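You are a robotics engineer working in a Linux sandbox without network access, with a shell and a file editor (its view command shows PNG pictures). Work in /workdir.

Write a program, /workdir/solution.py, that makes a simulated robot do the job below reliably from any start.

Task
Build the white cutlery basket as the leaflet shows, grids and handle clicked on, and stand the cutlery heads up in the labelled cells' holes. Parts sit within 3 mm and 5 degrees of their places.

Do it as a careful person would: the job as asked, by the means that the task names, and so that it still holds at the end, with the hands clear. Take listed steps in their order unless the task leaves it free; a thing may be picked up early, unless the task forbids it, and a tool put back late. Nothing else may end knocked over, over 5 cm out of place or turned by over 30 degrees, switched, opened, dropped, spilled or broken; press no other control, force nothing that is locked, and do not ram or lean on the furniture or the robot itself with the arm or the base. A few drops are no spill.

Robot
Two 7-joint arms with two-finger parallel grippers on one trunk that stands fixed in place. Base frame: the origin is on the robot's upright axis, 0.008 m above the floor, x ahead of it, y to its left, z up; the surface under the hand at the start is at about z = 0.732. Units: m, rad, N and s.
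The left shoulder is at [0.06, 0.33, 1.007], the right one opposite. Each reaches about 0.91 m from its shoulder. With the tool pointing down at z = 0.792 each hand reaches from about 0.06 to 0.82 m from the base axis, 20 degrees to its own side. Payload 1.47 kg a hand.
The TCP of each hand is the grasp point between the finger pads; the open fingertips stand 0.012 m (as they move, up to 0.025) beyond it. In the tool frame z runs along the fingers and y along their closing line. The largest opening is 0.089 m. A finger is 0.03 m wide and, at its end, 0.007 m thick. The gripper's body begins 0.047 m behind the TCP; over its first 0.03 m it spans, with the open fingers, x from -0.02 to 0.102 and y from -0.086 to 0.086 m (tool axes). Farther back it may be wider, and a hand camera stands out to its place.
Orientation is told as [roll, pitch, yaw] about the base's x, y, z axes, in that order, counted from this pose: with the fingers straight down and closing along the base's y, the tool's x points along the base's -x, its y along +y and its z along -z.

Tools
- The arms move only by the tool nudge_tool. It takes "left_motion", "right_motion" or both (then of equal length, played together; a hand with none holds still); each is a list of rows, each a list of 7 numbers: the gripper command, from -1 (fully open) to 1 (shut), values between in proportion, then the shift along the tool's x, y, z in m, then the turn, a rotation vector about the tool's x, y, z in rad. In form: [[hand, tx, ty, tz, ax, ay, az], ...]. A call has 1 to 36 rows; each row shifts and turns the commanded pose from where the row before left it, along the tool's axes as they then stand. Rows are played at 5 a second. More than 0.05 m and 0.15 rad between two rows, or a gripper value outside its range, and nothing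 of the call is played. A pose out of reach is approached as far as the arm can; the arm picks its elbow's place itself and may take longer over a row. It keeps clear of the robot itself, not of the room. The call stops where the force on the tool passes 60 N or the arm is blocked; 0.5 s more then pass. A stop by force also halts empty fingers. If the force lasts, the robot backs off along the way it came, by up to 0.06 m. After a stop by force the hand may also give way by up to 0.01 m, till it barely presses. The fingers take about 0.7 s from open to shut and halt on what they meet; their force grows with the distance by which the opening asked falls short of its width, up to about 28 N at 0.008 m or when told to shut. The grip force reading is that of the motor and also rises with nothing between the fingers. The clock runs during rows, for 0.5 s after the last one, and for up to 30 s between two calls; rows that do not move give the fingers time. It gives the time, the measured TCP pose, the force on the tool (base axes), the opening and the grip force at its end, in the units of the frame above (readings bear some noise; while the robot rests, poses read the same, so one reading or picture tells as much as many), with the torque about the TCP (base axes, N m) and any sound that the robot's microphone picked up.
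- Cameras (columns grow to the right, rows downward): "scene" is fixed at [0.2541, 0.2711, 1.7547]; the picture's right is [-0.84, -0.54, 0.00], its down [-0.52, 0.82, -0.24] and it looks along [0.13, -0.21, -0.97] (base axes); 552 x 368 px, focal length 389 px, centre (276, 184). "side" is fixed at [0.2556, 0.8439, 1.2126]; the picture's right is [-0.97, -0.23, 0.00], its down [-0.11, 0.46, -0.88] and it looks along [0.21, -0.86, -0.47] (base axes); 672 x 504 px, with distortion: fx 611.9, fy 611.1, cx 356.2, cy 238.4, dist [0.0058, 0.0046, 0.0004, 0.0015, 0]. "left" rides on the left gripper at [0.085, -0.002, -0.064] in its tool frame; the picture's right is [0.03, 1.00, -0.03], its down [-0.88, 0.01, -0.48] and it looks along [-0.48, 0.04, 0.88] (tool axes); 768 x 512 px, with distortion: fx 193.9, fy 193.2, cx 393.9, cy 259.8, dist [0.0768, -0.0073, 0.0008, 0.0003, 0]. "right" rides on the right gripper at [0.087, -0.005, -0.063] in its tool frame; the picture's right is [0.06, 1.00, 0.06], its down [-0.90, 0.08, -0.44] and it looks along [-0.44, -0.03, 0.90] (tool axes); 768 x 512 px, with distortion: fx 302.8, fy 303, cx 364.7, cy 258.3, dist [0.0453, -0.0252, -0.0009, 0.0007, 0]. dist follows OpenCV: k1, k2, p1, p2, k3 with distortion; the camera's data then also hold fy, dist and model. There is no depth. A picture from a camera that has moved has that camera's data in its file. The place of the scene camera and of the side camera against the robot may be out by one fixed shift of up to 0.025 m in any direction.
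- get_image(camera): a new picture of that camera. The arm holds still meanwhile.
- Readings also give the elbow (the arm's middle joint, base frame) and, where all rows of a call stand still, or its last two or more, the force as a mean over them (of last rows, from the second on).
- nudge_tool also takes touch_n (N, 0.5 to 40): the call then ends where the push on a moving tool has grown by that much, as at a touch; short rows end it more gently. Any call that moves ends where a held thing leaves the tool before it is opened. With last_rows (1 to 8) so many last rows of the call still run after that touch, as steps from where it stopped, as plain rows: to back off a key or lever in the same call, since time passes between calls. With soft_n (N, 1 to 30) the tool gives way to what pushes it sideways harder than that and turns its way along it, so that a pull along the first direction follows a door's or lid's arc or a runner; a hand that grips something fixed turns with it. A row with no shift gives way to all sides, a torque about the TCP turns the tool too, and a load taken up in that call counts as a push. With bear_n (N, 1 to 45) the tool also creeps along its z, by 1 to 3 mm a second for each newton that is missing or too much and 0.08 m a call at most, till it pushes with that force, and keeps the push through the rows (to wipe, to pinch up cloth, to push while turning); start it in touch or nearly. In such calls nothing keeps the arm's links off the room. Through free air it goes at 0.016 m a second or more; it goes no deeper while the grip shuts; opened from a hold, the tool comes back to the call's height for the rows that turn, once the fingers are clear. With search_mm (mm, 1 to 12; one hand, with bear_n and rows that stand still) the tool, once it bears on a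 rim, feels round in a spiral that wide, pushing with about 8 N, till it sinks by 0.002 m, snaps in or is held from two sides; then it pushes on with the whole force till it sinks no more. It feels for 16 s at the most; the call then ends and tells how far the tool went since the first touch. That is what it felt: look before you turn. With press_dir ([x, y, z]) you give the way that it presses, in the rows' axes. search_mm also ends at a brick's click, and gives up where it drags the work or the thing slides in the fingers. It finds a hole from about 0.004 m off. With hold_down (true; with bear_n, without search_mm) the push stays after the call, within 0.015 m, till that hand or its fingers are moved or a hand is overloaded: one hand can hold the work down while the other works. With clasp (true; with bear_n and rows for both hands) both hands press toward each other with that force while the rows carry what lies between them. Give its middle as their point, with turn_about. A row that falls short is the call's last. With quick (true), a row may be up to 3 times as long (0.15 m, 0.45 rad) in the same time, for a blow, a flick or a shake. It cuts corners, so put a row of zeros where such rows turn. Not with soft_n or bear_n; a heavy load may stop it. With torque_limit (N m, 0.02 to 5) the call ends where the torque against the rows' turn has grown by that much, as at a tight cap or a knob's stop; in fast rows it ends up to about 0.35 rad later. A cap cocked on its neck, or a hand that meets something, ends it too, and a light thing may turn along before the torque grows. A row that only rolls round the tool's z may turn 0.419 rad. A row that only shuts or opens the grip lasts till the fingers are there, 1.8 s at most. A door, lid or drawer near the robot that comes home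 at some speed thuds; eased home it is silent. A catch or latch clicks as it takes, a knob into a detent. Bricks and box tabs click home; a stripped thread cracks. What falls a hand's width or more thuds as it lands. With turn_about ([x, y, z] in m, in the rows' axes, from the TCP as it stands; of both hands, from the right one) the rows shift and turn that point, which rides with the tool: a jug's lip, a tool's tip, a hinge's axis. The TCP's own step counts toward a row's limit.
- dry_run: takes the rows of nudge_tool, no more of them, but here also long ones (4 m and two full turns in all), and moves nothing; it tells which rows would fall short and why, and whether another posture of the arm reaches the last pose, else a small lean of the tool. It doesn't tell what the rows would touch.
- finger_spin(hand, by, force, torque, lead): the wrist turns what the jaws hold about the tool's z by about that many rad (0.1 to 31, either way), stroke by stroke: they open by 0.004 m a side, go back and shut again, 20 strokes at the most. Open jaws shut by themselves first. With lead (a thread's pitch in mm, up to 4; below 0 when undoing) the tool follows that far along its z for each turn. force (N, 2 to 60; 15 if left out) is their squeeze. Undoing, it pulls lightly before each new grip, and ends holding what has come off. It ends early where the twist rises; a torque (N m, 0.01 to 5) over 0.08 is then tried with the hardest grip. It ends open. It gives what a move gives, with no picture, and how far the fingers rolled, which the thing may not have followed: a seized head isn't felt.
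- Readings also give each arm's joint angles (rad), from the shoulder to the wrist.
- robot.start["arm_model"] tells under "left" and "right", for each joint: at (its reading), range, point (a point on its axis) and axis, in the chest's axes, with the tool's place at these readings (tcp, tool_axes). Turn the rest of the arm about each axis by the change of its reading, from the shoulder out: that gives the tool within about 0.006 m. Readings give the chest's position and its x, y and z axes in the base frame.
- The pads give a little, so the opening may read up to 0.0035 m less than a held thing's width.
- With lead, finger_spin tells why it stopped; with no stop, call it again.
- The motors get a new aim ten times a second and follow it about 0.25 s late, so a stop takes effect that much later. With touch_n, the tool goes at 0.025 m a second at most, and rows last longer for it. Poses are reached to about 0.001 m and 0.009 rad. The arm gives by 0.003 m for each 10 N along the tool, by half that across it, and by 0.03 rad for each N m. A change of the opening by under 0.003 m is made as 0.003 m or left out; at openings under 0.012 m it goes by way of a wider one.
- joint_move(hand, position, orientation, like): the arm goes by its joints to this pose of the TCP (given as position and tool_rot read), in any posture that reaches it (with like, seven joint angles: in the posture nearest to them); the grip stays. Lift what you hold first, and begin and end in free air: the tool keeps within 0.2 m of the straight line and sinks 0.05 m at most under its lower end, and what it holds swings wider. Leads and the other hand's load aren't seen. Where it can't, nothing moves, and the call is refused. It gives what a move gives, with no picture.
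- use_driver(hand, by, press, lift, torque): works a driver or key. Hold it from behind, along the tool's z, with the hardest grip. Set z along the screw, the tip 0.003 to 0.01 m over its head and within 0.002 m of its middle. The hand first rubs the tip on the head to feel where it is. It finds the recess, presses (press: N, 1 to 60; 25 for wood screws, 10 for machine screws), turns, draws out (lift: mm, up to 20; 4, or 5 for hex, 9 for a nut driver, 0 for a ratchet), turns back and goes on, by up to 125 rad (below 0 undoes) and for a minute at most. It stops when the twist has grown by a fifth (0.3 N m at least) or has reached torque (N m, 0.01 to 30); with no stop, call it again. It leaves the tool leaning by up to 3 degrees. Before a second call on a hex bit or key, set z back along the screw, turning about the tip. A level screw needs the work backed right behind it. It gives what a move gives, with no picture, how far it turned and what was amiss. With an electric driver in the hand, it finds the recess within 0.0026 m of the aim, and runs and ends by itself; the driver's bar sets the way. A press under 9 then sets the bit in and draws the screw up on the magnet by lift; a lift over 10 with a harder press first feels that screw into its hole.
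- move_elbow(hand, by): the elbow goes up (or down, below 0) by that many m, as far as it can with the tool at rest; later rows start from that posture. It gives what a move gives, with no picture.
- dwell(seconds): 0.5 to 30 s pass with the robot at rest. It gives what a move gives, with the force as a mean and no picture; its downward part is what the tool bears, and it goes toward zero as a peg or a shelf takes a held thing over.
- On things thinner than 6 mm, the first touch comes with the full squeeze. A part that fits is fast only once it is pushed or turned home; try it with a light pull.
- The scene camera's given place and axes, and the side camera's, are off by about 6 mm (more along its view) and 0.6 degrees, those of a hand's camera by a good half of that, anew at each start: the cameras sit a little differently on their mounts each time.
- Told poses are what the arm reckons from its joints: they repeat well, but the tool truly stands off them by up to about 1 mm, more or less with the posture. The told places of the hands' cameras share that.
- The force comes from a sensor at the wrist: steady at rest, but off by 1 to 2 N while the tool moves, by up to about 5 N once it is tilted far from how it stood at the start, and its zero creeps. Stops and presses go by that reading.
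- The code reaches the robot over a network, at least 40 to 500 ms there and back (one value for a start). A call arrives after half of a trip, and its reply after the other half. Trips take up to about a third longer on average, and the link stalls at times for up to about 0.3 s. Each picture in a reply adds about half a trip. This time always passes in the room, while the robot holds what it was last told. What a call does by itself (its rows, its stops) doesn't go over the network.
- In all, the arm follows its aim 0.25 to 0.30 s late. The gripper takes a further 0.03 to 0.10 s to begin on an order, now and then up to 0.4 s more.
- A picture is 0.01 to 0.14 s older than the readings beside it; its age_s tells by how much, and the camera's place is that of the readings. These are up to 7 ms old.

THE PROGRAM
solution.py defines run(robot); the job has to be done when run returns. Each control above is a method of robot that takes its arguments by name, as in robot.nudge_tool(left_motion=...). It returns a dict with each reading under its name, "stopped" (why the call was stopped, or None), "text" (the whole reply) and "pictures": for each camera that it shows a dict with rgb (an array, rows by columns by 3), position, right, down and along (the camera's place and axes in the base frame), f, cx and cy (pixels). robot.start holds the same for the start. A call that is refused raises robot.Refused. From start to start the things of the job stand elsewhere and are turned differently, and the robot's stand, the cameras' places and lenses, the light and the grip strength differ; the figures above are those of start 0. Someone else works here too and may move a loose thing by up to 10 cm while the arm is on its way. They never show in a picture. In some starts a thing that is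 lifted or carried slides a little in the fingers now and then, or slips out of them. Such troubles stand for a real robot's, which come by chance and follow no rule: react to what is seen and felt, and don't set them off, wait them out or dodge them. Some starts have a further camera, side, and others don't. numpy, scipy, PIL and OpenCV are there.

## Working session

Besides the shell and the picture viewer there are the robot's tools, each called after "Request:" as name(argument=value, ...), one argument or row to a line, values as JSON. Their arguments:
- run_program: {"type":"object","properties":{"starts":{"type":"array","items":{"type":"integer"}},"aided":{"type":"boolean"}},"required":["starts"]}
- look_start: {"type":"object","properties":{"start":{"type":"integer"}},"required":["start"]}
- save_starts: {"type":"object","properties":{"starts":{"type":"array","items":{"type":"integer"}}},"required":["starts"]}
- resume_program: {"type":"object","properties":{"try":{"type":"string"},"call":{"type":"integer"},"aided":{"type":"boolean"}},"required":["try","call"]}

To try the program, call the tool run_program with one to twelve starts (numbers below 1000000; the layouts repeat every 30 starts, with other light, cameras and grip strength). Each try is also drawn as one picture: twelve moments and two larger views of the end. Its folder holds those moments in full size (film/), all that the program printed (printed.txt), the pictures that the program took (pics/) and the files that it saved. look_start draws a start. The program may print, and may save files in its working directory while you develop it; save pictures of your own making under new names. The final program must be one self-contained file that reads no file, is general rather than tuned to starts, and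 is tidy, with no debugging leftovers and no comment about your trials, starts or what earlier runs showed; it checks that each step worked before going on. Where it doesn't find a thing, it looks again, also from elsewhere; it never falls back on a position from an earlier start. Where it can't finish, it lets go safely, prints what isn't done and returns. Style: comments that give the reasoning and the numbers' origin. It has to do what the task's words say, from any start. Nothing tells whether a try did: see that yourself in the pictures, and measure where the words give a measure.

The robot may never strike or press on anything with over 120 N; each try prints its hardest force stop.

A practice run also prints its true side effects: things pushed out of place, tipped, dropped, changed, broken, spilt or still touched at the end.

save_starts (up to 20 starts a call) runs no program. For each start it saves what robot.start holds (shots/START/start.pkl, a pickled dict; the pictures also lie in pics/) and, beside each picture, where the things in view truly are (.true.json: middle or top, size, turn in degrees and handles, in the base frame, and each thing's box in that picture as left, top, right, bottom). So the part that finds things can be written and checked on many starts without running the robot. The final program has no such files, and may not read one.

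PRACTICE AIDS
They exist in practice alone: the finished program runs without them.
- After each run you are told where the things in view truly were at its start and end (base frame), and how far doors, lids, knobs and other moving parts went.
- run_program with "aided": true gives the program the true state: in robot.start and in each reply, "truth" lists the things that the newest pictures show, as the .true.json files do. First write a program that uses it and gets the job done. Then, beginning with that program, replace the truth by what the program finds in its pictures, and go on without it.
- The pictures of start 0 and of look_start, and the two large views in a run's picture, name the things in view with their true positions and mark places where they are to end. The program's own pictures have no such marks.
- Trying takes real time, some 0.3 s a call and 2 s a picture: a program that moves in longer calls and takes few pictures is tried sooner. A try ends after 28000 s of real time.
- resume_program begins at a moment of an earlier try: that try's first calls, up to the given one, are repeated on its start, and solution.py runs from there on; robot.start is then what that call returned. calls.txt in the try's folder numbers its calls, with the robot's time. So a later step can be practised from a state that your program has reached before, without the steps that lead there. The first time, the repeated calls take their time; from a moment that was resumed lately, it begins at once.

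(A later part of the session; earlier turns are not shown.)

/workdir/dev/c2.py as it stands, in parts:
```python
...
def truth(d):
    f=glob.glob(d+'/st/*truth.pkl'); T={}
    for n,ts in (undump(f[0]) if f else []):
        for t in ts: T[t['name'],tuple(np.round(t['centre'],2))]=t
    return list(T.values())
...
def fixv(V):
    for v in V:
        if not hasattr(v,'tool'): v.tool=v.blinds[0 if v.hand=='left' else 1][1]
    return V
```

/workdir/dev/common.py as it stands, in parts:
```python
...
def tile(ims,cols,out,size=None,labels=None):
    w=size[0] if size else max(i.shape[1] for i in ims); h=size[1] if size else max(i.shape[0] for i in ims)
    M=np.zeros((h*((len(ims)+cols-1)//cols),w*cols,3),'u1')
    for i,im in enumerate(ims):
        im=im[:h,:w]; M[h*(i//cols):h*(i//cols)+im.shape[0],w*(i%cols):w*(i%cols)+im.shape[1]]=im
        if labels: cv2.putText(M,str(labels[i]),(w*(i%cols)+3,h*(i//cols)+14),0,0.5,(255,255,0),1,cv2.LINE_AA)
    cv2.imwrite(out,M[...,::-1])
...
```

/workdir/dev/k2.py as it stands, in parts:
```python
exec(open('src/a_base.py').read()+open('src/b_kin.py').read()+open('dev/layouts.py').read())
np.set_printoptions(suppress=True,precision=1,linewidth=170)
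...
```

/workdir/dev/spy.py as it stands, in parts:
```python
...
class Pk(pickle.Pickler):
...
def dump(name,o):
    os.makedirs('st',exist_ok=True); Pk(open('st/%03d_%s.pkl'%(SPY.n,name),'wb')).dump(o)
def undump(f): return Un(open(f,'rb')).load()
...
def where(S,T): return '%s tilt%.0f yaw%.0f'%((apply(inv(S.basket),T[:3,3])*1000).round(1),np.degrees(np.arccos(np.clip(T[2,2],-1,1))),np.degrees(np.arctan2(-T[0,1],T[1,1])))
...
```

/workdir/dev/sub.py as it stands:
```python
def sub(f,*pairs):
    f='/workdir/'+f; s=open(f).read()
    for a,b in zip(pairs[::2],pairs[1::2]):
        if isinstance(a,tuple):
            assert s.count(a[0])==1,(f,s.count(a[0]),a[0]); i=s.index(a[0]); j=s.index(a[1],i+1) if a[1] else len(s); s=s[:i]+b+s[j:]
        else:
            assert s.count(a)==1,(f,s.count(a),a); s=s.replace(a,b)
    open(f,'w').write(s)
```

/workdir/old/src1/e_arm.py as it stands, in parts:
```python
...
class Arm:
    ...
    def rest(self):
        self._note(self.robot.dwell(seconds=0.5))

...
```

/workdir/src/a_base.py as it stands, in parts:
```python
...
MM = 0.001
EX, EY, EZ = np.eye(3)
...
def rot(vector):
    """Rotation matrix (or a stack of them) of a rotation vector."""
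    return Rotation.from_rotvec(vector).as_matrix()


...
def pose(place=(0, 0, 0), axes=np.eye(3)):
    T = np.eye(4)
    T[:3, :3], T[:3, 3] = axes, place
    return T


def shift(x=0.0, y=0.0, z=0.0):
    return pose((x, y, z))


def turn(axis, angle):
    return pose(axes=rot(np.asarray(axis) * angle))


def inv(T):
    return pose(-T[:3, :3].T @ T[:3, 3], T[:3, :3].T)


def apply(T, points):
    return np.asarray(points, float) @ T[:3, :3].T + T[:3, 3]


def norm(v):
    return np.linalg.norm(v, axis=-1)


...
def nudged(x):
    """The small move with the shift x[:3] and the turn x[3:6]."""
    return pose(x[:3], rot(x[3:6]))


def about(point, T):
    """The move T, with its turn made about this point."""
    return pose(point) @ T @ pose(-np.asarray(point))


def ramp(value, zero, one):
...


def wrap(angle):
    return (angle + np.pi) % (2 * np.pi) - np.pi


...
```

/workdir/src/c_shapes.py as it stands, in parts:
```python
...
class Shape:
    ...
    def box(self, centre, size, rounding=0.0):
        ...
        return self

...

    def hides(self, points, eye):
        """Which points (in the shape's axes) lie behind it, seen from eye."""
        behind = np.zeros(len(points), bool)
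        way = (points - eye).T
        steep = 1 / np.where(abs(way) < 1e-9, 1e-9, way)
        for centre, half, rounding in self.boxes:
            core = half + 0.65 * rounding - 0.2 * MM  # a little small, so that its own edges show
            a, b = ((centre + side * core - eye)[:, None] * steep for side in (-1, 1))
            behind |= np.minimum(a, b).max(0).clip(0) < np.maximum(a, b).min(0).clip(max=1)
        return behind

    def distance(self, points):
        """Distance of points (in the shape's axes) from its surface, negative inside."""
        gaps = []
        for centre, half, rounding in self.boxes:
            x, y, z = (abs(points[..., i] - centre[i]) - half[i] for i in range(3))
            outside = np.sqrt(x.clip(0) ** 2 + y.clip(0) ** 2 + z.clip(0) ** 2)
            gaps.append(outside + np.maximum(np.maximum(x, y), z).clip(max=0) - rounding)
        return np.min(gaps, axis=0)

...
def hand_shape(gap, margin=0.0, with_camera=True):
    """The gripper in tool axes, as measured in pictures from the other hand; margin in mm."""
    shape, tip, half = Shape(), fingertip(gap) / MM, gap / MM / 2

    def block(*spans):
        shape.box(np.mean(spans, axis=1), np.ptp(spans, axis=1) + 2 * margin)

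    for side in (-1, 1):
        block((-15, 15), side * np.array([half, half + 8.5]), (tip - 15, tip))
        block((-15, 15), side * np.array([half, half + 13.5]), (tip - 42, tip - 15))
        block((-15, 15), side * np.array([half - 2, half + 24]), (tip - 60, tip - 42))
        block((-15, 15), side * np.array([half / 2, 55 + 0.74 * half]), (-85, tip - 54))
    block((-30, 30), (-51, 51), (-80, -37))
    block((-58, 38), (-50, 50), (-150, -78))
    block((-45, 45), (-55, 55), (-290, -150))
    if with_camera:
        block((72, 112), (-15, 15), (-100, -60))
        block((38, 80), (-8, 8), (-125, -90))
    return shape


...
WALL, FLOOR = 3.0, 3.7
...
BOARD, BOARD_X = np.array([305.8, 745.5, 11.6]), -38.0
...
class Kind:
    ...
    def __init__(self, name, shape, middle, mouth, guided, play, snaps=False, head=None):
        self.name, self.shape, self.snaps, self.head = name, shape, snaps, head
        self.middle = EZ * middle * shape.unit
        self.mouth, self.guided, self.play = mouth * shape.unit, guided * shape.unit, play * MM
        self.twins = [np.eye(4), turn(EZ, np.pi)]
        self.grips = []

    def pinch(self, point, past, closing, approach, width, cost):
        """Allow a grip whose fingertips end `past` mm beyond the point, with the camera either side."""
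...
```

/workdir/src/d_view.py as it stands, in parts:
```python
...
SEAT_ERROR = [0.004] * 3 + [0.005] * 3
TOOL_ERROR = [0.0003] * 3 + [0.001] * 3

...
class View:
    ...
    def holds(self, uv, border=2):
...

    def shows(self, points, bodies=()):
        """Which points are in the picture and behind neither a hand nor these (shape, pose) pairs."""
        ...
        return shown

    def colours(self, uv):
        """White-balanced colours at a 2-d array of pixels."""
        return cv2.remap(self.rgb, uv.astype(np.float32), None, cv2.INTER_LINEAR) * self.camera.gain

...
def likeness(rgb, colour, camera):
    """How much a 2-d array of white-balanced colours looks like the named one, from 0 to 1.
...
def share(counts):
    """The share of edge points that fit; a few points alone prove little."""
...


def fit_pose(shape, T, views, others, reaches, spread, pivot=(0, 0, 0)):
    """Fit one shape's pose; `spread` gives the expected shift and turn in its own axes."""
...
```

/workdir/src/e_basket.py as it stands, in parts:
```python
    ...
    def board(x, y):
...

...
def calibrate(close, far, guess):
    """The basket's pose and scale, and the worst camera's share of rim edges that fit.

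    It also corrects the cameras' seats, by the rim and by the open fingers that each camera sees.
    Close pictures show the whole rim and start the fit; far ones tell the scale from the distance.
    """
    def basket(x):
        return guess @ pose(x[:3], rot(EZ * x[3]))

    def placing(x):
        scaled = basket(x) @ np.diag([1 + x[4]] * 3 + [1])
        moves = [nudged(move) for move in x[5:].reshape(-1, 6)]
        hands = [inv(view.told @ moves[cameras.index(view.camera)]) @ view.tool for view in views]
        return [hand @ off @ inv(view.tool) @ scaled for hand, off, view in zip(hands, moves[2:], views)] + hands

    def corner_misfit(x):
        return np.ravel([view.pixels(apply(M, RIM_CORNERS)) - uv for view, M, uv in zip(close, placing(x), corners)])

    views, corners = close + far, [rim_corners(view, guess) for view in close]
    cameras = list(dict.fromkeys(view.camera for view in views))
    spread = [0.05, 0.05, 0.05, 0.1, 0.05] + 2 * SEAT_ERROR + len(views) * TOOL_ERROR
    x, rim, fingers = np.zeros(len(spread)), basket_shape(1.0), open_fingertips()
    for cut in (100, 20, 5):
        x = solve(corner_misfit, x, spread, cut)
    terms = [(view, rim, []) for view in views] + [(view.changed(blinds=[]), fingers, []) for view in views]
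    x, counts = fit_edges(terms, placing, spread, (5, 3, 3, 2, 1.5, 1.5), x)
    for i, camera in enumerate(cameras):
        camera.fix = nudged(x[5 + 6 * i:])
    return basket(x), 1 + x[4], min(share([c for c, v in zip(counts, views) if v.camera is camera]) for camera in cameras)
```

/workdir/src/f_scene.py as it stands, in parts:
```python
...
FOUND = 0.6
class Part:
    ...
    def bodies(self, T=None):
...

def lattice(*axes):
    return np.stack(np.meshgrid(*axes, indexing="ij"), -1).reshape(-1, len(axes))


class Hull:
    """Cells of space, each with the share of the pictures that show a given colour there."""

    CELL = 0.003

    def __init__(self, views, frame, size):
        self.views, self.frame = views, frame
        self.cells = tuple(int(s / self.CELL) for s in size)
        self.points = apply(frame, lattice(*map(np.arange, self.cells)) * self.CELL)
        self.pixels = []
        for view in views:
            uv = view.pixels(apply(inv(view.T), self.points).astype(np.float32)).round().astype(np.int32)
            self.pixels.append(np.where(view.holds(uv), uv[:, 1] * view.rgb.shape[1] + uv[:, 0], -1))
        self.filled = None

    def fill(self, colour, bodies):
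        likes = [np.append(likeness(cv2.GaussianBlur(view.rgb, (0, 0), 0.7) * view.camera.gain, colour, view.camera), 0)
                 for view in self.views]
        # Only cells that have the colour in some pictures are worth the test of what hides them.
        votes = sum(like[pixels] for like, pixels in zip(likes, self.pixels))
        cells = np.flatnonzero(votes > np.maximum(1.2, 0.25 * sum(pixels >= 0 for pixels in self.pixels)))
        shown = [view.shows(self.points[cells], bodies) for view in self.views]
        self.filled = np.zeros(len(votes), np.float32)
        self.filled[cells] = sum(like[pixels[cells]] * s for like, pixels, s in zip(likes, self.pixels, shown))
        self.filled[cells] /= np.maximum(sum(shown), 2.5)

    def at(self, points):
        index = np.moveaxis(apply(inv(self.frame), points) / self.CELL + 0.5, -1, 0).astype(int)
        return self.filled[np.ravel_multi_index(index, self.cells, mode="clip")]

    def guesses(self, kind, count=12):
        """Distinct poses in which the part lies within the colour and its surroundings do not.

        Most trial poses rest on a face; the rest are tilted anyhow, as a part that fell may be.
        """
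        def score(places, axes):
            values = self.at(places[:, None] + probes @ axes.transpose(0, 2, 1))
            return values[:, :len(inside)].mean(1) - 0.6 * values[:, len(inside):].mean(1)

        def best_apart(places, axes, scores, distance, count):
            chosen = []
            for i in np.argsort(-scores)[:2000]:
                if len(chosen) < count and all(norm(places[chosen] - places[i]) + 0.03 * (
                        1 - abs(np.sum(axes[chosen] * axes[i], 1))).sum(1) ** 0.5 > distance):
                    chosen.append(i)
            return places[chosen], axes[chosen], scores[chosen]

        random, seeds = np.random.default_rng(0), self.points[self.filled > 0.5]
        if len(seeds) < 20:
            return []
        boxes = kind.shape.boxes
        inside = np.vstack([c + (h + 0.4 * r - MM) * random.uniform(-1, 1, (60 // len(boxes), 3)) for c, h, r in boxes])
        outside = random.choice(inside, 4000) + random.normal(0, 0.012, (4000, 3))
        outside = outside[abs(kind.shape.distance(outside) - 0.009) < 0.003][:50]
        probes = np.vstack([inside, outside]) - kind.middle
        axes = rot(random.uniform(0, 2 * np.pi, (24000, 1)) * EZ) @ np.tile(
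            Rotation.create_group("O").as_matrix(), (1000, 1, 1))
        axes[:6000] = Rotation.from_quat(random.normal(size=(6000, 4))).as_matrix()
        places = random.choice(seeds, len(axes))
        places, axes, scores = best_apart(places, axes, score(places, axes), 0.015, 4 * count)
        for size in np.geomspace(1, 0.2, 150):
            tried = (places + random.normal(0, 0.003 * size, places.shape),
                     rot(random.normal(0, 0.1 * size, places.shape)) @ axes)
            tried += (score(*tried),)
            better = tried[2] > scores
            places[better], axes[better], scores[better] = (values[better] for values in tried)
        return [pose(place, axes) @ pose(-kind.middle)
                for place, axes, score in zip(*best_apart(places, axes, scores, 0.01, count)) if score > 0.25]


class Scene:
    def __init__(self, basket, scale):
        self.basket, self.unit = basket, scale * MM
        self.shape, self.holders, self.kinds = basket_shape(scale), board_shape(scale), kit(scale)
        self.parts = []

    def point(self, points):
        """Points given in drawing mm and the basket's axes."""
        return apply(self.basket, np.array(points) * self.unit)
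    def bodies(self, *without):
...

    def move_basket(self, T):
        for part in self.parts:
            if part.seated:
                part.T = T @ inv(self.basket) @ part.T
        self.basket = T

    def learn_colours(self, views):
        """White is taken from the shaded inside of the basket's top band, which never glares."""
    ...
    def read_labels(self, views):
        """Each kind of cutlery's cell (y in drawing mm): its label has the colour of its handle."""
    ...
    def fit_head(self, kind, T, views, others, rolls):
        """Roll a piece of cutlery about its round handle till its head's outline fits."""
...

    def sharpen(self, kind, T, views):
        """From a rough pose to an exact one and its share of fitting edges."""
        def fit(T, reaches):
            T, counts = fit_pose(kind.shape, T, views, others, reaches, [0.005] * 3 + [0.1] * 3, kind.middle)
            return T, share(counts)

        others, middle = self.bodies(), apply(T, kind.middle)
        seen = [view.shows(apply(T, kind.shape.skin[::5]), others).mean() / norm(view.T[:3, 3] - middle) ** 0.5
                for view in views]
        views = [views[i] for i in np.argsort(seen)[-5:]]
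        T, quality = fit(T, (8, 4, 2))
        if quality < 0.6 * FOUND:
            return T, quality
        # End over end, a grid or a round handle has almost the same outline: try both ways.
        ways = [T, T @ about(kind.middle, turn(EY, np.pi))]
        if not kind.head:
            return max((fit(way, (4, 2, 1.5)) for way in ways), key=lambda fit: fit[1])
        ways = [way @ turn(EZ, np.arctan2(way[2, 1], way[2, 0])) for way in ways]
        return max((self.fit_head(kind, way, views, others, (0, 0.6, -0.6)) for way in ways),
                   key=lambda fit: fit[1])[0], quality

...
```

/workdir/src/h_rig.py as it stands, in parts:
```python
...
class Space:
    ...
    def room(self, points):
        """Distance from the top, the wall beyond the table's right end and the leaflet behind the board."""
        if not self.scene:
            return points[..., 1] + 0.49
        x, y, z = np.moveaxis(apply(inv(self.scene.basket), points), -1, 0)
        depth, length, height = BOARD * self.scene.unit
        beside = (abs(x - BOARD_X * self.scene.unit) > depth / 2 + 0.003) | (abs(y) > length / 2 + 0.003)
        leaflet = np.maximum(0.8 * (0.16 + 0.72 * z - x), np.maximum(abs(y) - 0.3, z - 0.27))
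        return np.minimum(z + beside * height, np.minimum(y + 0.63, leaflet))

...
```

```bash
cd /workdir && PYTHONPATH=dev python3 - <<'E'
from sub import sub
sub('src/d_view.py','[0.0003] * 3 + [0.001] * 3','[0.0003] * 3 + [0.0007] * 3',
'''    def colours(self, uv):''','''    def depths(self, bodies):
        """For each pixel, how deep (up to 1 m) it sees before a hand or one of the bodies is in the way."""
        height, width = self.rgb.shape[:2]
        bent = (lattice(np.arange(1.5, height, 4), np.arange(1.5, width, 4))[:, ::-1] - self.centre) / self.focal
        rays = cv2.undistortPoints(bent[:, None], np.eye(3), np.array(self.lens))[:, 0]
        ends = apply(self.T, np.column_stack([rays, np.ones(len(rays))]))
        depths = np.min([shape.entry(apply(inv(T), ends), apply(inv(T), self.T[:3, 3]))
                         for shape, T in [*bodies, *self.blinds]], axis=0)
        return cv2.resize(depths.reshape(height // 4, -1).astype(np.float32), (width, height),
                          interpolation=cv2.INTER_NEAREST)

    def colours(self, uv):''')
sub('src/f_scene.py',('def lattice','class Hull'),'')
sub('src/a_base.py','def wrap(angle)','''def lattice(*axes):
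    return np.stack(np.meshgrid(*axes, indexing="ij"), -1).reshape(-1, len(axes))


def wrap(angle)''')
sub('src/c_shapes.py',('    def hides(','    def distance'),'''    def entry(self, points, eye):
        """The share of the way from the eye to each point (in the shape's axes) that is free of it."""
        free = np.ones(len(points))
        way = (points - eye).T
        steep = 1 / np.where(abs(way) < 1e-9, 1e-9, way).copy()
        for centre, half, rounding in self.boxes:
            core = half + 0.65 * rounding - 0.2 * MM  # a little small, so that its own edges show
            a, b = ((centre + side * core - eye)[:, None] * steep for side in (-1, 1))
            inward = np.minimum(a, b).max(0).clip(0)
            free = np.where(inward < np.minimum(np.maximum(a, b).min(0), free), inward, free)
        return free

    def hides(self, points, eye):
        return self.entry(points, eye) < 1

''')
sub('src/e_basket.py','''    for i, camera in enumerate(cameras):
        camera.fix = nudged(x[5 + 6 * i:])
''','''    for view, off in zip(views, x[17:].reshape(-1, 6)):
        view.camera.fix = nudged(x[5 + 6 * cameras.index(view.camera):])
        view.told = view.tool @ inv(view.tool @ nudged(off)) @ view.told
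''')
sub('src/f_scene.py',('class Hull','class Scene'),'''class Hull:
    """Cells of space, each with the share of the pictures that show a given colour there."""

    CELL = 0.003

    def __init__(self, views, bodies, frame, size):
        self.views, self.frame = views, frame
        self.cells = tuple(int(s / self.CELL) for s in size)
        self.points = apply(frame, lattice(*map(np.arange, self.cells)) * self.CELL)
        self.pixels = []
        for view in views:
            seen = apply(inv(view.T), self.points).astype(np.float32)
            uv = view.pixels(seen).round().astype(np.int32)
            pixels = np.where(view.holds(uv), uv[:, 1] * view.rgb.shape[1] + uv[:, 0], -1)
            deepest = np.minimum(view.depths(bodies), view.focal[0] * 0.75 * self.CELL)  # or too coarse
            self.pixels.append(np.where(seen[:, 2] < deepest.flat[pixels], pixels, -1))
        self.filled = None

    def fill(self, colour, bodies):
        """Take in a colour, except in and next to the bodies, which are known already."""
        likes = (likeness(cv2.GaussianBlur(view.rgb, (0, 0), 0.7) * view.camera.gain, colour, view.camera)
                 for view in self.views)
        votes = sum(np.append(like, np.float32(0))[pixels] for like, pixels in zip(likes, self.pixels))
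        self.filled = votes / np.maximum(sum(pixels >= 0 for pixels in self.pixels), 2.5)
        cells = np.flatnonzero(self.filled > 0.4)
        for shape, T in bodies:
            self.filled[cells[shape.distance(apply(inv(T), self.points[cells])) < self.CELL]] = 0.2

    def at(self, points):
        index = np.moveaxis(apply(inv(self.frame), points) / self.CELL + 0.5, -1, 0).astype(int)
        return self.filled[np.ravel_multi_index(index, self.cells, mode="clip")]

    def guesses(self, kind):
        """Poses in which the part lies within the colour and its surroundings do not, best first.

        Most trials stand as the part was laid out, which also counts in their favour; the others
        rest on another face or are tilted anyhow, as a part that fell may be.
        """
        def score(places, axes):
            values = self.at(places[:, None] + probes @ axes.transpose(0, 2, 1))
            return (values[:, :len(inside)].mean(1) - 0.7 * values[:, len(inside):].mean(1)
                    + 0.15 * ramp(axes[:, 2] @ kind.laid[2], 0.95, 1))

        random, seeds = np.random.default_rng(0), self.points[self.filled > 0.5]
        if len(seeds) < 20:
            return []
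        boxes = kind.shape.boxes
        inside = np.vstack([c + (h + 0.4 * r - MM) * random.uniform(-1, 1, (60 // len(boxes), 3)) for c, h, r in boxes])
        outside = random.choice(inside, 4000) + random.normal(0, 0.012, (4000, 3))
        outside = outside[abs(kind.shape.distance(outside) - 0.009) < 0.003][:60]
        probes = np.vstack([inside, outside]) - kind.middle
        axes = np.concatenate([np.tile(kind.laid, (20000, 1, 1)), Rotation.from_quat(random.normal(size=(8000, 4))).as_matrix(),
                               np.tile(Rotation.create_group("O").as_matrix(), (500, 1, 1))])
        places, axes = random.choice(seeds, len(axes)), rot(random.uniform(0, 2 * np.pi, (len(axes), 1)) * EZ) @ axes
        # Only the best trial in each 15 mm square goes on, so that no single part crowds out the rest.
        scores = score(places, axes)
        order = np.argsort(-scores)
        best = order[np.sort(np.unique(places[order, :2] // 0.015, axis=0, return_index=True)[1])[:120]]
        places, axes, scores = places[best], axes[best], scores[best]
        for size in np.geomspace(1, 0.15, 300):
            tried = (places + random.normal(0, 0.004 * size, places.shape),
                     rot(random.normal(0, size * np.array([0.06, 0.06, 0.15]), places.shape)) @ axes)
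            tried += (score(*tried),)
            better = tried[2] > scores
            places[better], axes[better], scores[better] = (values[better] for values in tried)
        self.scores = np.sort(scores)[::-1]
        return [pose(places[i], axes[i]) @ pose(-kind.middle) for i in np.argsort(-scores) if scores[i] > 0.25]


''',('    def sharpen',None),'''    def fit_part(self, kind, T, views, reaches, others):
        T, counts = fit_pose(kind.shape, T, views, others, reaches, [0.005] * 3 + [0.1] * 3, kind.middle)
        return T, share(counts)

    def sharpen(self, kind, T, views, others):
        """From a rough pose to an exact one and its share of fitting edges, by the six best pictures."""
        seen = [view.shows(apply(T, kind.shape.skin[::5]), others).mean() * view.focal[0]
                / norm(view.T[:3, 3] - apply(T, kind.middle)) for view in views]
        views = [views[i] for i in np.argsort(seen)[-6:]]
        T, quality = self.fit_part(kind, T, views, (8, 4, 2), others)
        if quality < 0.6 * FOUND:
            return T, quality
        # End over end, a grid or a round handle has almost the same outline: try both ways.
        ways = [T, T @ about(kind.middle, turn(EY, np.pi))]
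        if not kind.head:
            return max((self.fit_part(kind, way, views, (4, 2, 1.5), others) for way in ways),
                       key=lambda fit: fit[1] + 0.02 * fit[0][2, 2])
        ways = [way @ turn(EZ, np.arctan2(way[2, 1], way[2, 0])) for way in ways]
        return max((self.fit_head(kind, way, views, others, (0, 0.6, -0.6)) for way in ways),
                   key=lambda fit: fit[1])[0], quality

    def is_taken(self, kind, T):
        """Whether a part in this pose would share its room with a thing already known, or with the top."""
        core = apply(T, 0.8 * kind.shape.skin + 0.2 * kind.middle)
        inside = [shape.distance(apply(inv(place), core)) < (2 * MM if shape.colour else 0) for shape, place in self.bodies()]
        return np.any(inside, axis=0).mean() > 0.2 or self.over_top(apply(T, kind.shape.skin)).min() < -4 * MM

    def search(self, views, wanted):
        """Look for the wanted numbers of parts ({kind: count}) on and around the board."""
        hull = Hull(views, self.bodies(), self.basket @ shift(-0.27, -0.55, -0.014), (0.52, 1.13, 0.135))
        for kind, count in wanted.items():
            hull.fill(kind.shape.colour, self.bodies())
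            missed = []
            for guess in hull.guesses(kind):
                if not count or len(missed) > 12:
                    break
                if self.is_taken(kind, guess) or any(kind.offset(guess, T) < 0.008 for T in missed):
                    continue
                T, quality = self.sharpen(kind, guess, views, self.bodies())
                if quality > FOUND and not self.is_taken(kind, T):
                    self.parts.append(Part(kind, T))
                    count -= 1
                else:
                    missed.append(guess)
''','''    def move_basket(self, T):''','''    def over_top(self, points):
        """Heights over the board or, beside it, over the table."""
        x, y, z = np.moveaxis(apply(inv(self.basket), points), -1, 0)
        depth, length, height = BOARD * self.unit
        return z + height * ((abs(x - BOARD_X * self.unit) > depth / 2 + 0.002) | (abs(y) > length / 2 + 0.002))

    def move_basket(self, T):''')
sub('src/h_rig.py','''        depth, length, height = BOARD * self.scene.unit
        beside = (abs(x - BOARD_X * self.scene.unit) > depth / 2 + 0.003) | (abs(y) > length / 2 + 0.003)
''','','z + beside * height','self.scene.over_top(points)')
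sub('src/c_shapes.py','''        self.grips = []

''','''        self.laid = rot(EY * -np.pi / 2) if head else np.eye(3)
        self.grips = []

    def offset(self, A, B):
        """How far the part's farthest point moves between two poses, not counting turns onto itself."""
        skin = self.shape.skin[::7]
        return min(norm(apply(A @ twin, skin) - apply(B, skin)).max() for twin in self.twins)

''')
E
cat > dev/t18.py <<'E'
exec(open('dev/c2.py').read())
for n in sys.argv[1:]:
    d='runs/013_start'+n
    c,f,g=undump(glob.glob(d+'/st/*calib.pkl')[0]); fixv(c+f); B,k,q=calibrate(c,f,g); S=Scene(B,k); S.learn_colours(c+f)
    Pk(open(glob.glob(d+'/st/*search.pkl')[0],'wb')).dump((S,c+f,None))
E
cat > dev/t11.py <<'E'
exec(open('dev/c2.py').read())
sh0=Scene.sharpen; Q=[]; g0=Hull.guesses; G={}
def gg(h,kind):
    r=g0(h,kind); G.update({id(T):s for T,s in zip(r,h.scores)}); return r
def sh(self,kind,T,*a):
    r=sh0(self,kind,T,*a); Q.append((kind.name,r[1],G[id(T)])); return r
Scene.sharpen=sh; Hull.guesses=gg
for d in sorted(glob.glob('runs/013_*')):
    if sys.argv[1:] and d.split('start')[1] not in sys.argv[1:]: continue
    S,V,W=undump(glob.glob(d+'/st/*search.pkl')[0]); T=truth(d); t1=time.time(); Q.clear()
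    S=Scene(S.basket,S.unit/MM); lab=S.read_labels(V)
    S.search(V,dict(list(zip(S.kinds,(2,3,1,2,2,2)))[1:]+[(S.kinds[0],2)]))
    print(d[-2:],'t %.1f'%(time.time()-t1),len(S.parts),*[k.name[0]+':'+','.join('%d/%d'%(100*q,100*s) for n,q,s in Q if n==k.name) for k in S.kinds])
    for p in S.parts:
        c=centre(p); t=min(T,key=lambda t:norm(c-t['centre']))
        if norm(c-t['centre'])>0.0022 or p.T[2,2]<-.5: print('   ',p.kind.name,'%s tilt%.0f/%d'%(((c-t['centre'])*1000).round(1),np.degrees(np.arccos(p.T[2,2])),t.get('tilt',0)))
E
cat > dev/par.sh <<'E'
# par.sh script args... : split args over two processes
s=$1; shift; n=$(( ($#+1)/2 )); export OMP_NUM_THREADS=1 OPENBLAS_NUM_THREADS=1
python3 $s ${@:1:$n} > /tmp/o1 2>&1 & python3 $s ${@:$((n+1))} > /tmp/o2 2>&1; wait; cat /tmp/o1 /tmp/o2
E
bash dev/par.sh dev/t18.py 7 16 0 1 11 12 13 21 24 27;  bash dev/par.sh dev/t11.py 7 16 0 1 11 12 13 21 24 27
```

```text
t0 t 11.2 12 d:55/89,49/83,46/80,60/78,60/77 g:94/84,93/81,89/77 h:93/89 f:89/104,88/102 s:84/101,88/100 t:84/100,81/98
    divider [ 53.  -76.1  12.2] tilt2/2
    divider [12.  12.1  2.7] tilt2/0
t1 t 11.0 12 d:57/88,61/87,71/87 g:93/81,94/79,33/78,35/77,36/76,35/76,40/75,35/75,35/75,35/75,22/75,33/74,24/74,93/74 h:93/89 f:90/104,89/103 s:90/104,92/103 t:92/98,87/97
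    divider [ 5.5 46.9  2.1] tilt5/0
    divider [ 13.4 -14.7   2.5] tilt3/0
11 t 15.2 10 d:56/89,57/89,45/87,59/87,62/86,48/85,44/84,52/84,44/82,54/81,35/60,10/60,34/60,23/59 g:81/86,86/82,82/74,36/74,33/69,39/67,20/67,41/67,64/67 h:89/86 f:89/102,91/102 s:84/100,88/100 t:43/102,44/100,37/100,42/100,47/100,46/99,29/99,45/99,43/98,41/97,45/97,37/96,86/96,44/96
    divider [ 14.9 -25.2   2.1] tilt3/0
16 t 10.5 12 d:72/91,65/90 g:50/81,95/80,93/80,28/78,94/77 h:93/75 f:94/105,93/103 s:89/105,87/103 t:93/97,89/94
    divider [15.4 18.5  3.6] tilt3/0
    divider [24.4 63.6  3.2] tilt3/0
t7 t 10.3 12 d:65/95,76/93 g:70/83,84/80,19/76,47/76,44/75,74/75 h:74/78 f:82/105,87/102 s:84/102,85/100 t:85/101,84/99
    grid [ 0.6  0.6 -2.5] tilt1/0
    handle [ 1.5  0.2 -3.8] tilt0/0
    fork [-1.5 -1.8 -0.5] tilt90/90
    fork [-1.8 -1.1 -0.6] tilt90/90
    spoon [-2.3 -1.2 -0.4] tilt90/90
    spoon [-2.1 -1.3 -0.9] tilt90/90
    teaspoon [-2.5 -1.4 -0.3] tilt90/90
    teaspoon [-2.  -1.4 -0.7] tilt90/90
    divider [14.5 37.7  0.6] tilt3/0
    divider [ 10.1 -21.5   0. ] tilt3/0
12 t 12.0 12 d:56/94,54/94,57/92,53/92,57/92,63/92,58/92,62/89 g:92/83,93/81,84/80 h:95/83 f:91/105,89/101 s:88/103,87/101 t:86/103,90/101
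    divider [ 13.6 -33.2   2.6] tilt3/0
    divider [ 17.1 -82.9   2.3] tilt3/0
13 t 11.1 11 d:68/93,59/93,72/93 g:13/82,96/80,91/79,18/78,25/78,19/77,92/77,91/77,19/76,20/75,19/74,18/74,23/74,31/74,34/74 h:95/80 f:87/105,89/104 s:90/104,89/103 t:87/95,89/89
    divider [  8.7 -64.1   3.1] tilt4/0
    divider [12.5 15.4  2.8] tilt3/0
21 t 11.3 11 d:54/94,63/93,58/93,61/93 g:88/82,88/80,90/79,90/79,90/79,90/78,35/78,29/77,25/77,32/75,20/74,35/74,33/74,24/74,39/74 h:93/84 f:88/105,90/103 s:87/105,86/103 t:88/96,79/93
    divider [17.6 61.9  1.8] tilt3/0
    divider [10.5 12.2 -0. ] tilt3/0
24 t 12.2 11 d:55/94,54/94,55/94,56/93,50/93,53/93,63/93,55/92,54/88,47/88,51/87,52/87,48/81,33/70 g:88/80,87/79,84/78 h:93/88 f:89/104,89/103 s:86/101,88/100 t:91/102,88/101
    divider [-2.2 87.4  2.2] tilt3/0
27 t 11.9 11 d:49/90,58/90,52/87,53/87,65/85,49/85,55/84,53/84,42/80,9/60,11/60,22/60,19/59,13/59 g:88/80,90/80,88/80 h:92/85 f:89/104,89/102 s:85/101,88/101 t:90/100,91/99
    divider [10.1 84.1  2.5] tilt3/0
```

```bash
cd /workdir && PYTHONPATH=dev python3 - <<'E'
from sub import sub
sub('src/f_scene.py','''        self.pixels = []
''','''        self.pixels, self.covered = [], []
''','''            deepest = np.minimum(view.depths(bodies), view.focal[0] * 0.75 * self.CELL)  # or too coarse
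''','''            depths = view.depths(bodies)
            deepest = np.minimum(depths, view.focal[0] * 0.75 * self.CELL)  # or its pixels are too coarse
            self.covered.append(cv2.erode(depths, np.ones((5, 5))).ravel() < 1)
''','''        votes = sum(np.append(like, np.float32(0))[pixels] for like, pixels in zip(likes, self.pixels))
        self.filled = votes / np.maximum(sum(pixels >= 0 for pixels in self.pixels), 2.5)
''','''        telling = self.pixels
        if colour == "grey":  # as is the basket in its own shade
            telling = [np.where(covered[pixels], -1, pixels) for covered, pixels in zip(self.covered, telling)]
        votes = sum(np.append(like, np.float32(0))[pixels] for like, pixels in zip(likes, telling))
        self.filled = votes / np.maximum(sum(pixels >= 0 for pixels in telling), 2.5)
''','''        return np.any(inside, axis=0).mean() > 0.2 or self.over_top(apply(T, kind.shape.skin)).min() < -4 * MM
''','''        return np.any([*inside, self.over_top(core) < -2 * MM], axis=0).mean() > 0.2
''')
sub('src/c_shapes.py','''    for side in (-1, 1):
        shape.box((side * (width - WALL)''','''    shape.box((0, 0, FLOOR / 2), (width, length, FLOOR))
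    for side in (-1, 1):
        shape.box((side * (width - WALL)''')
sub('dev/t11.py',"G[id(T)])); return r","G[id(T)]))\n    if os.environ.get('K')==kind.name: print('  ',where(self,T@pose(kind.middle)),'->',where(self,r[0]@pose(kind.middle)),'%d/%d'%(100*r[1],100*G[id(T)]))\n    return r")
E
K=grid bash dev/par.sh dev/t11.py 1 7 | cut -c1-200;  K=teaspoon bash dev/par.sh dev/t11.py 11 21 | cut -c1-200
```

```text
   [-169.2   62.1   20.2] tilt1 yaw-5 -> [-172.    59.9   11. ] tilt1 yaw-6 93/81
   [-192.5  273.4   14.3] tilt3 yaw-73 -> [-190.   274.    10.3] tilt17 yaw-83 94/79
   [182.8 -39.9  42.6] tilt3 yaw178 -> [184.6 -39.9  41.6] tilt4 yaw-179 33/78
   [181.2 -46.   43.8] tilt2 yaw174 -> [183.2 -45.7  42. ] tilt4 yaw178 35/77
   [190.5 -27.6  35.8] tilt2 yaw-179 -> [193.8 -28.3  32. ] tilt8 yaw178 36/76
   [191.3 -23.6  36.2] tilt8 yaw169 -> [192.6 -23.5  34. ] tilt10 yaw172 35/76
   [197.4 -21.4  31.1] tilt2 yaw179 -> [198.5 -19.5  26.4] tilt5 yaw177 40/75
   [178.6 -71.8  39.9] tilt7 yaw171 -> [181.2 -73.   35. ] tilt12 yaw171 35/75
   [174.9 -54.5  49. ] tilt0 yaw176 -> [180.2 -54.5  43.7] tilt5 yaw177 35/75
   [180.5 -72.8  39.7] tilt2 yaw177 -> [181.8 -73.7  38.2] tilt1 yaw179 35/75
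   [187.3 -87.1  43.2] tilt5 yaw134 -> [189.5 -88.1  41.3] tilt4 yaw136 22/75
   [190.6 -18.1  37.9] tilt2 yaw173 -> [192.3 -18.   36.2] tilt4 yaw177 33/74
   [194.1 -84.7  37.3] tilt3 yaw132 -> [196.1 -86.1  35.3] tilt4 yaw132 24/74
   [-50.9 285.6  16.3] tilt1 yaw105 -> [-47.9 288.6  11.1] tilt0 yaw101 93/74
t1 t 12.3 11 d:10/66,69/65,15/64,18/63,11/62,17/62,30/60,10/60,20/60,26/60,16/60,16/60,20/60,22/59 g:93/81,94/79,33/78,35/77,36/76,35/76,40/75,35/75,35/75,35/75,22/75,33/74,24/74,93/74 h:93/89 f:90/10
    divider [ 1.1 -2.5  0.1] tilt6/2
   [-153.7  376.    13.6] tilt3 yaw-165 -> [-155.2  379.5    8.6] tilt10 yaw-167 70/83
   [-154.   223.3   17.8] tilt1 yaw-158 -> [-152.3  224.8   12.4] tilt0 yaw-164 84/80
   [ 253.7 -146.8   33.2] tilt2 yaw68 -> [ 253.7 -147.    33.9] tilt4 yaw70 19/76
   [-20.9 295.5  22.2] tilt3 yaw157 -> [-18.4 298.   14.4] tilt6 yaw154 47/76
   [-16.5 302.   18.1] tilt2 yaw164 -> [-17.3 298.1  15.1] tilt8 yaw156 44/75
   [-17.6 298.1  18.7] tilt2 yaw-23 -> [-17.7 297.7  10.9] tilt1 yaw-24 74/75
t7 t 11.8 10 d:54/71,38/61,25/61,21/58,21/58,4/57,17/57,16/57,20/57,25/57,23/57,11/57,25/56 g:70/83,84/80,19/76,47/76,44/75,74/75 h:74/78 f:82/105,87/102 s:84/102,85/100 t:85/101,84/99
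    grid [ 0.6  0.6 -2.5] tilt1/0
    handle [ 1.5  0.2 -3.8] tilt0/0
    fork [-1.5 -1.8 -0.5] tilt90/90
    fork [-1.8 -1.1 -0.6] tilt90/90
    spoon [-2.3 -1.2 -0.4] tilt90/90
    spoon [-2.1 -1.3 -0.9] tilt90/90
    teaspoon [-2.5 -1.4 -0.3] tilt90/90
    teaspoon [-2.  -1.4 -0.7] tilt90/90
   [-233.8  -41.4   -3.3] tilt92 yaw-85 -> [-236.6  -43.1  -11.7] tilt93 yaw-83 43/102
   [-231.1  -82.8    1.1] tilt90 yaw-85 -> [-238.1  -86.9   -4.6] tilt89 yaw-86 44/100
   [-234.2 -543.2   -4.3] tilt91 yaw-85 -> [-233.3 -544.    -6. ] tilt90 yaw94 37/100
   [-237.4 -246.4   -9. ] tilt88 yaw-86 -> [-237.3 -246.7  -12.7] tilt93 yaw90 43/100
   [-237.  -348.7   -8.2] tilt92 yaw-85 -> [-239.2 -352.   -15.7] tilt90 yaw-85 42/100
   [-237.  -189.2   -7.8] tilt90 yaw-85 -> [-241.7 -188.4   -9.6] tilt89 yaw-86 47/100
   [-233.8 -222.    -1.9] tilt90 yaw-85 -> [-239.6 -224.7   -6. ] tilt88 yaw-87 46/99
   [-231.3  -33.5    1.2] tilt90 yaw-85 -> [-222.9  -26.2   12. ] tilt88 yaw-86 29/99
   [-231.2  -57.3    0.5] tilt89 yaw-85 -> [-237.9  -61.4   -4.1] tilt89 yaw-86 45/99
   [-234.5   -1.9   -5.1] tilt90 yaw-85 -> [-238.1   -3.9  -13.7] tilt88 yaw96 43/98
   [-236.6 -173.9   -8.1] tilt90 yaw94 -> [-237.2 -178.2  -13. ] tilt93 yaw-83 41/97
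   [-232.8  -73.2   -2.2] tilt93 yaw-83 -> [-238.7  -78.7   -5.3] tilt88 yaw98 45/97
   [-237.  -356.8   -6.9] tilt88 yaw-86 -> [-239.1 -360.6  -15.4] tilt89 yaw-86 37/96
11 t 15.0 8 d:7/59,28/58,24/58,26/58,21/58,24/58,30/57,11/57,24/57,24/57,27/57,24/56,25/56 g:81/86,86/82,82/74,36/74,33/69,39/67,20/67,41/67,64/67 h:89/86 f:89/102,91/102 s:84/100,88/100 t:43/102,44/1
   [ -92.2 -342.3   19. ] tilt90 yaw-4 -> [ -91.1 -345.6   17.6] tilt90 yaw175 88/96
   [ -94.3 -241.1   20.2] tilt91 yaw-4 -> [ -91.7 -237.5   17.4] tilt90 yaw175 79/93
21 t 11.3 10 d:11/66,12/65,23/64,10/64,14/64,22/63,8/62,24/61,23/61,23/61,7/61,28/60,26/60 g:88/82,88/80,90/80 h:93/84 f:88/105,90/103 s:87/105,86/103 t:88/96,79/93
```

```bash
cd /workdir && PYTHONPATH=dev python3 - <<'E'
from sub import sub
sub('src/f_scene.py','def guesses(self, kind):','def guesses(self, kind, over_top):',
'''        Most trials stand as the part was laid out, which also counts in their favour; the others
        rest on another face or are tilted anyhow, as a part that fell may be.
''','''        Most trials stand as the part was laid out; the others lie on another face or are tilted
        anyhow, as a part that fell may be. Standing as laid out and resting on the top both count.
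''','''            return (values[:, :len(inside)].mean(1) - 0.7 * values[:, len(inside):].mean(1)
                    + 0.15 * ramp(axes[:, 2] @ kind.laid[2], 0.95, 1))
''','''            lowest = over_top(places[:, None] + corners @ axes.transpose(0, 2, 1)).min(1)
            return (values[:, :len(inside)].mean(1) - 0.7 * values[:, len(inside):].mean(1)
                    + 0.15 * ramp(axes[:, 2] @ kind.laid[2], 0.95, 1) + 0.2 * ramp(abs(lowest), 0.015, 0))
''','''        axes = np.concatenate([np.tile(kind.laid''','''        corners = np.vstack([c + (h + r) * lattice(*[(-1, 1)] * 3) for c, h, r in boxes]) - kind.middle
        axes = np.concatenate([np.tile(kind.laid''','hull.guesses(kind)','hull.guesses(kind, self.over_top)','shift(-0.27, -0.55, -0.014), (0.52, 1.13, 0.135)','shift(-0.225, -0.55, -0.014), (0.4, 1.13, 0.135)','len(missed) > 12','len(missed) > 40')
sub('dev/t11.py','def gg(h,kind):\n    r=g0(h,kind)','def gg(h,*a):\n    r=g0(h,*a)')
E
bash dev/par.sh dev/t11.py 7 16 0 1 11 12 13 21 24 27 | cut -c1-330
```

```text
t0 t 13.0 11 d:87/86,90/73,7/72,26/72,21/71,23/71,33/70,6/68,7/68,5/68,32/68,4/68,18/68,4/67,9/67,10/67,6/66,10/66,9/66,13/66,6/66,8/66,6/66,12/65,9/65,6/65,9/65,6/65,11/65,5/65,1/65,6/65,12/64,10/64,3/64,11/64,23/64,3/64,12/64,4/64,5/64,12/64 g:94/101,93/100,89/96 h:93/107 f:89/106,88/104 s:86/103,88/102 t:84/103,82/100
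t1 t 9.3 12 d:68/82,93/71 g:94/99,94/98,28/96,93/93 h:94/109 f:88/106,89/106 s:89/107,92/105 t:89/101,87/100
    divider [ 1.  -2.5  0.1] tilt6/2
11 t 13.3 11 d:41/79,83/75,34/68,9/67,15/67,12/67,9/67,8/66,23/66,9/66,20/65,11/65,17/65,10/64,23/64,11/64,10/64,8/64,9/64,8/64,9/64,10/63,7/63,9/63,9/63,11/63,15/63,8/63,24/62,24/62,10/62,19/62,8/62,5/62,28/62,12/62,16/62,7/62,7/62,7/61,8/61,7/61 g:86/101,48/101,33/100,39/99,37/98,35/96,82/95,39/90,64/85 h:89/104 f:89/105,92/10
16 t 13.0 11 d:70/84,8/73,7/73,14/71,8/70,93/69,16/69,30/68,13/68,14/68,13/68,18/67,16/67,7/67,9/67,8/67,11/67,27/67,12/66,19/66,16/66,9/65,10/65,17/65,9/65,17/65,92/65,11/65,9/65,15/65,10/65,5/64,17/64,6/64,6/64,9/64,6/64,4/64,5/63,11/63,8/63,7/63 g:95/99,94/98,92/98 h:94/94 f:91/107,93/105 s:89/107,87/106 t:90/105,93/101
t7 t 12.6 11 d:48/91,63/86,48/78,35/76,12/72,20/71,18/71,19/70,8/70,18/69,13/69,17/69,12/69,11/68,7/68,7/68,10/68,21/68,19/68,17/68,28/68,8/68,15/68,9/67,10/67,15/67,7/67,8/67,11/67,6/67,9/66,11/66,12/66,11/66,24/66,15/66,12/66,17/66,7/65,9/65,15/65,12/65 g:68/103,84/98,74/93 h:74/96 f:82/107,87/105 s:84/104,85/103 t:84/111,85/1
    grid [ 0.2  1.3 -2.3] tilt9/11
    grid [ 0.6  0.6 -2.5] tilt1/0
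    handle [ 1.5  0.2 -3.8] tilt0/0
    fork [-1.5 -1.8 -0.5] tilt90/90
    fork [-1.8 -1.1 -0.6] tilt90/90
    spoon [-2.4 -1.2 -0.4] tilt90/90
    spoon [-2.1 -1.3 -1. ] tilt90/90
    teaspoon [-2.5 -1.4 -0.3] tilt90/90
    teaspoon [-2.  -1.4 -0.7] tilt90/90
    divider [-0.4 -1.1 -2.7] tilt6/2
12 t 13.2 11 d:85/87,14/72,14/72,94/72,94/71,14/71,7/70,14/70,17/70,19/69,15/68,14/67,16/67,13/66,14/66,5/66,16/66,30/65,6/65,16/64,5/64,9/64,16/64,10/63,7/63,13/63,4/63,6/63,6/62,5/62,4/62,4/62,7/62,6/62,5/62,3/61,3/61,6/61,10/61,7/61,4/61,16/61 g:92/101,93/100,84/96 h:95/104 f:91/107,89/105 s:88/106,88/103 t:86/106,90/104
13 t 10.0 12 d:71/84,94/79,25/73,20/73,18/73,62/73,25/72,19/71,94/69 g:96/100,91/96,50/96,90/94 h:95/96 f:87/108,90/106 s:91/107,86/106 t:87/102,85/93
    divider [-0.1 -2.3  0.5] tilt6/2
21 t 12.5 11 d:23/107,23/106,64/75,10/65,4/63,5/63,5/63,9/62,7/62,10/62,10/62,8/62,6/61,4/61,6/61,8/61,17/61,10/61,6/61,18/61,21/61,89/61,7/60,6/60,12/60,13/60,7/60,12/60,13/60,8/60,16/60,13/60,6/60,6/59,5/59,8/59,18/59,18/59,5/59,14/59,11/59,6/59 g:89/101,89/99,88/97 h:93/103 f:88/107,90/105 s:86/108,89/107 t:88/101,79/95
    divider [-1.2 -2.5  0.1] tilt6/2
24 t 9.6 12 d:66/88,71/77 g:87/100,87/98,85/97 h:93/108 f:89/107,89/106 s:88/104,86/104 t:91/105,88/103
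    divider [-0.4 -2.4  0.5] tilt6/2
    divider [ 0.5 -4.8  0.7] tilt9/2
27 t 9.4 12 d:78/85,69/77 g:87/100,89/98,90/98 h:91/106 f:88/106,89/104 s:86/103,88/103 t:87/102,91/102
```

```bash
cd /workdir && sed -i 's/len(missed) > 40/len(missed) > 8/' src/f_scene.py && K=divider bash dev/par.sh dev/t11.py 0 12 | cut -c1-130; sed -i 's/len(missed) > 8/len(missed) > 40/' src/f_scene.py
cat > dev/t19.py <<'E'
exec(open('dev/c2.py').read())
ims=[]
for n in ('0','21','11'):
    S,V,W=undump(glob.glob('runs/013_start%s/st/*search.pkl'%n)[0]); S=Scene(S.basket,S.unit/MM)
    h=Hull(V,S.bodies(),S.basket@shift(-0.225,-0.55,-0.014),(0.4,1.13,0.135)); h.fill('grey',S.bodies()); F=h.filled.reshape(h.cells)
    im=np.vstack([F.max(2),F[56:70].max(0).T[::-1]]); ims.append(cv2.resize(cv2.applyColorMap((im*255).astype('u1'),cv2.COLORMAP_JET)[...,::-1],None,fx=2,fy=2,interpolation=0))
    v=[v for v in V if v.hand=='left'][-2]; l=likeness(cv2.GaussianBlur(v.rgb,(0,0),0.7)*v.camera.gain,'grey',v.camera)
    ims.append(np.hstack([v.rgb[:356,200:576],np.dstack([l*255]*3)[:356,200:576]]).astype('u1'))
tile(ims,2,'v/a.png')
E
python3 dev/t19.py
```

```text
   [-39.2 172.7  38.7] tilt1 yaw-1 -> [-37.6 170.1  37.5] tilt2 yaw-2 87/86
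   [-41.2 167.5  38.6] tilt6 yaw-25 -> [-37.5 171.2  37.6] tilt0 yaw-2 90/73
   [-223.4 -275.1   27. ] tilt4 yaw74 -> [-227.1 -277.1   33.1] tilt8 yaw75 7/72
   [-26.2 209.   37.6] tilt4 yaw56 -> [-27.8 197.9  40. ] tilt15 yaw60 26/72
   [-52.4 220.4  38.6] tilt4 yaw86 -> [-54.9 224.2  39.3] tilt5 yaw92 21/71
   [-21.6 214.3  37.9] tilt1 yaw95 -> [-22.5 219.2  30. ] tilt23 yaw93 23/71
   [-47.4 194.9  39.2] tilt5 yaw-126 -> [-48.2 190.3  37.2] tilt5 yaw-118 33/70
   [-224.  -115.6   27.3] tilt4 yaw55 -> [-225.2 -116.    30.2] tilt7 yaw52 6/68
   [-224.7  -93.8   26.2] tilt6 yaw69 -> [-226.   -97.6   29.8] tilt12 yaw70 7/68
   [-227.8 -261.2   27.2] tilt4 yaw61 -> [-228.5 -261.4   33.6] tilt7 yaw65 5/68
t0 t 10.5 11 d:87/86,90/73,7/72,26/72,21/71,23/71,33/70,6/68,7/68,5/68 g:94/101,93/100,89/96 h:93/107 f:89/106,88/104 s:86/103,88/
   [-51.5 161.2  37. ] tilt8 yaw0 -> [-51.9 165.4  37.1] tilt3 yaw4 85/87
   [-53.  211.9  37.6] tilt3 yaw-79 -> [-52.6 211.8  38.3] tilt4 yaw-75 14/72
   [-68.4 176.9  38.6] tilt3 yaw-80 -> [-65.9 177.2  44. ] tilt4 yaw-87 14/72
   [-37.3 205.6  37.9] tilt5 yaw-17 -> [-37.  209.3  36.8] tilt3 yaw4 94/72
   [-35.7 212.8  40.1] tilt8 yaw-0 -> [-36.9 209.3  36.8] tilt3 yaw4 94/71
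   [-20.8 215.1  40.2] tilt3 yaw90 -> [-18.6 210.3  42.8] tilt7 yaw97 14/71
   [-226.3  443.6   30.4] tilt6 yaw92 -> [-226.3  444.8   31. ] tilt6 yaw99 7/70
   [-67.3 172.8  38.3] tilt4 yaw102 -> [-65.9 176.5  44. ] tilt5 yaw94 14/70
   [-37.7 164.1  38.4] tilt5 yaw-88 -> [-37.6 165.1  39.4] tilt6 yaw-88 17/70
   [-53.7 218.2  39.3] tilt3 yaw92 -> [-54.6 223.5  40.4] tilt8 yaw94 19/69
12 t 10.6 11 d:85/87,14/72,14/72,94/72,94/71,14/71,7/70,14/70,17/70,19/69 g:92/101,93/100,84/96 h:95/104 f:91/107,89/105 s:88/106,
```

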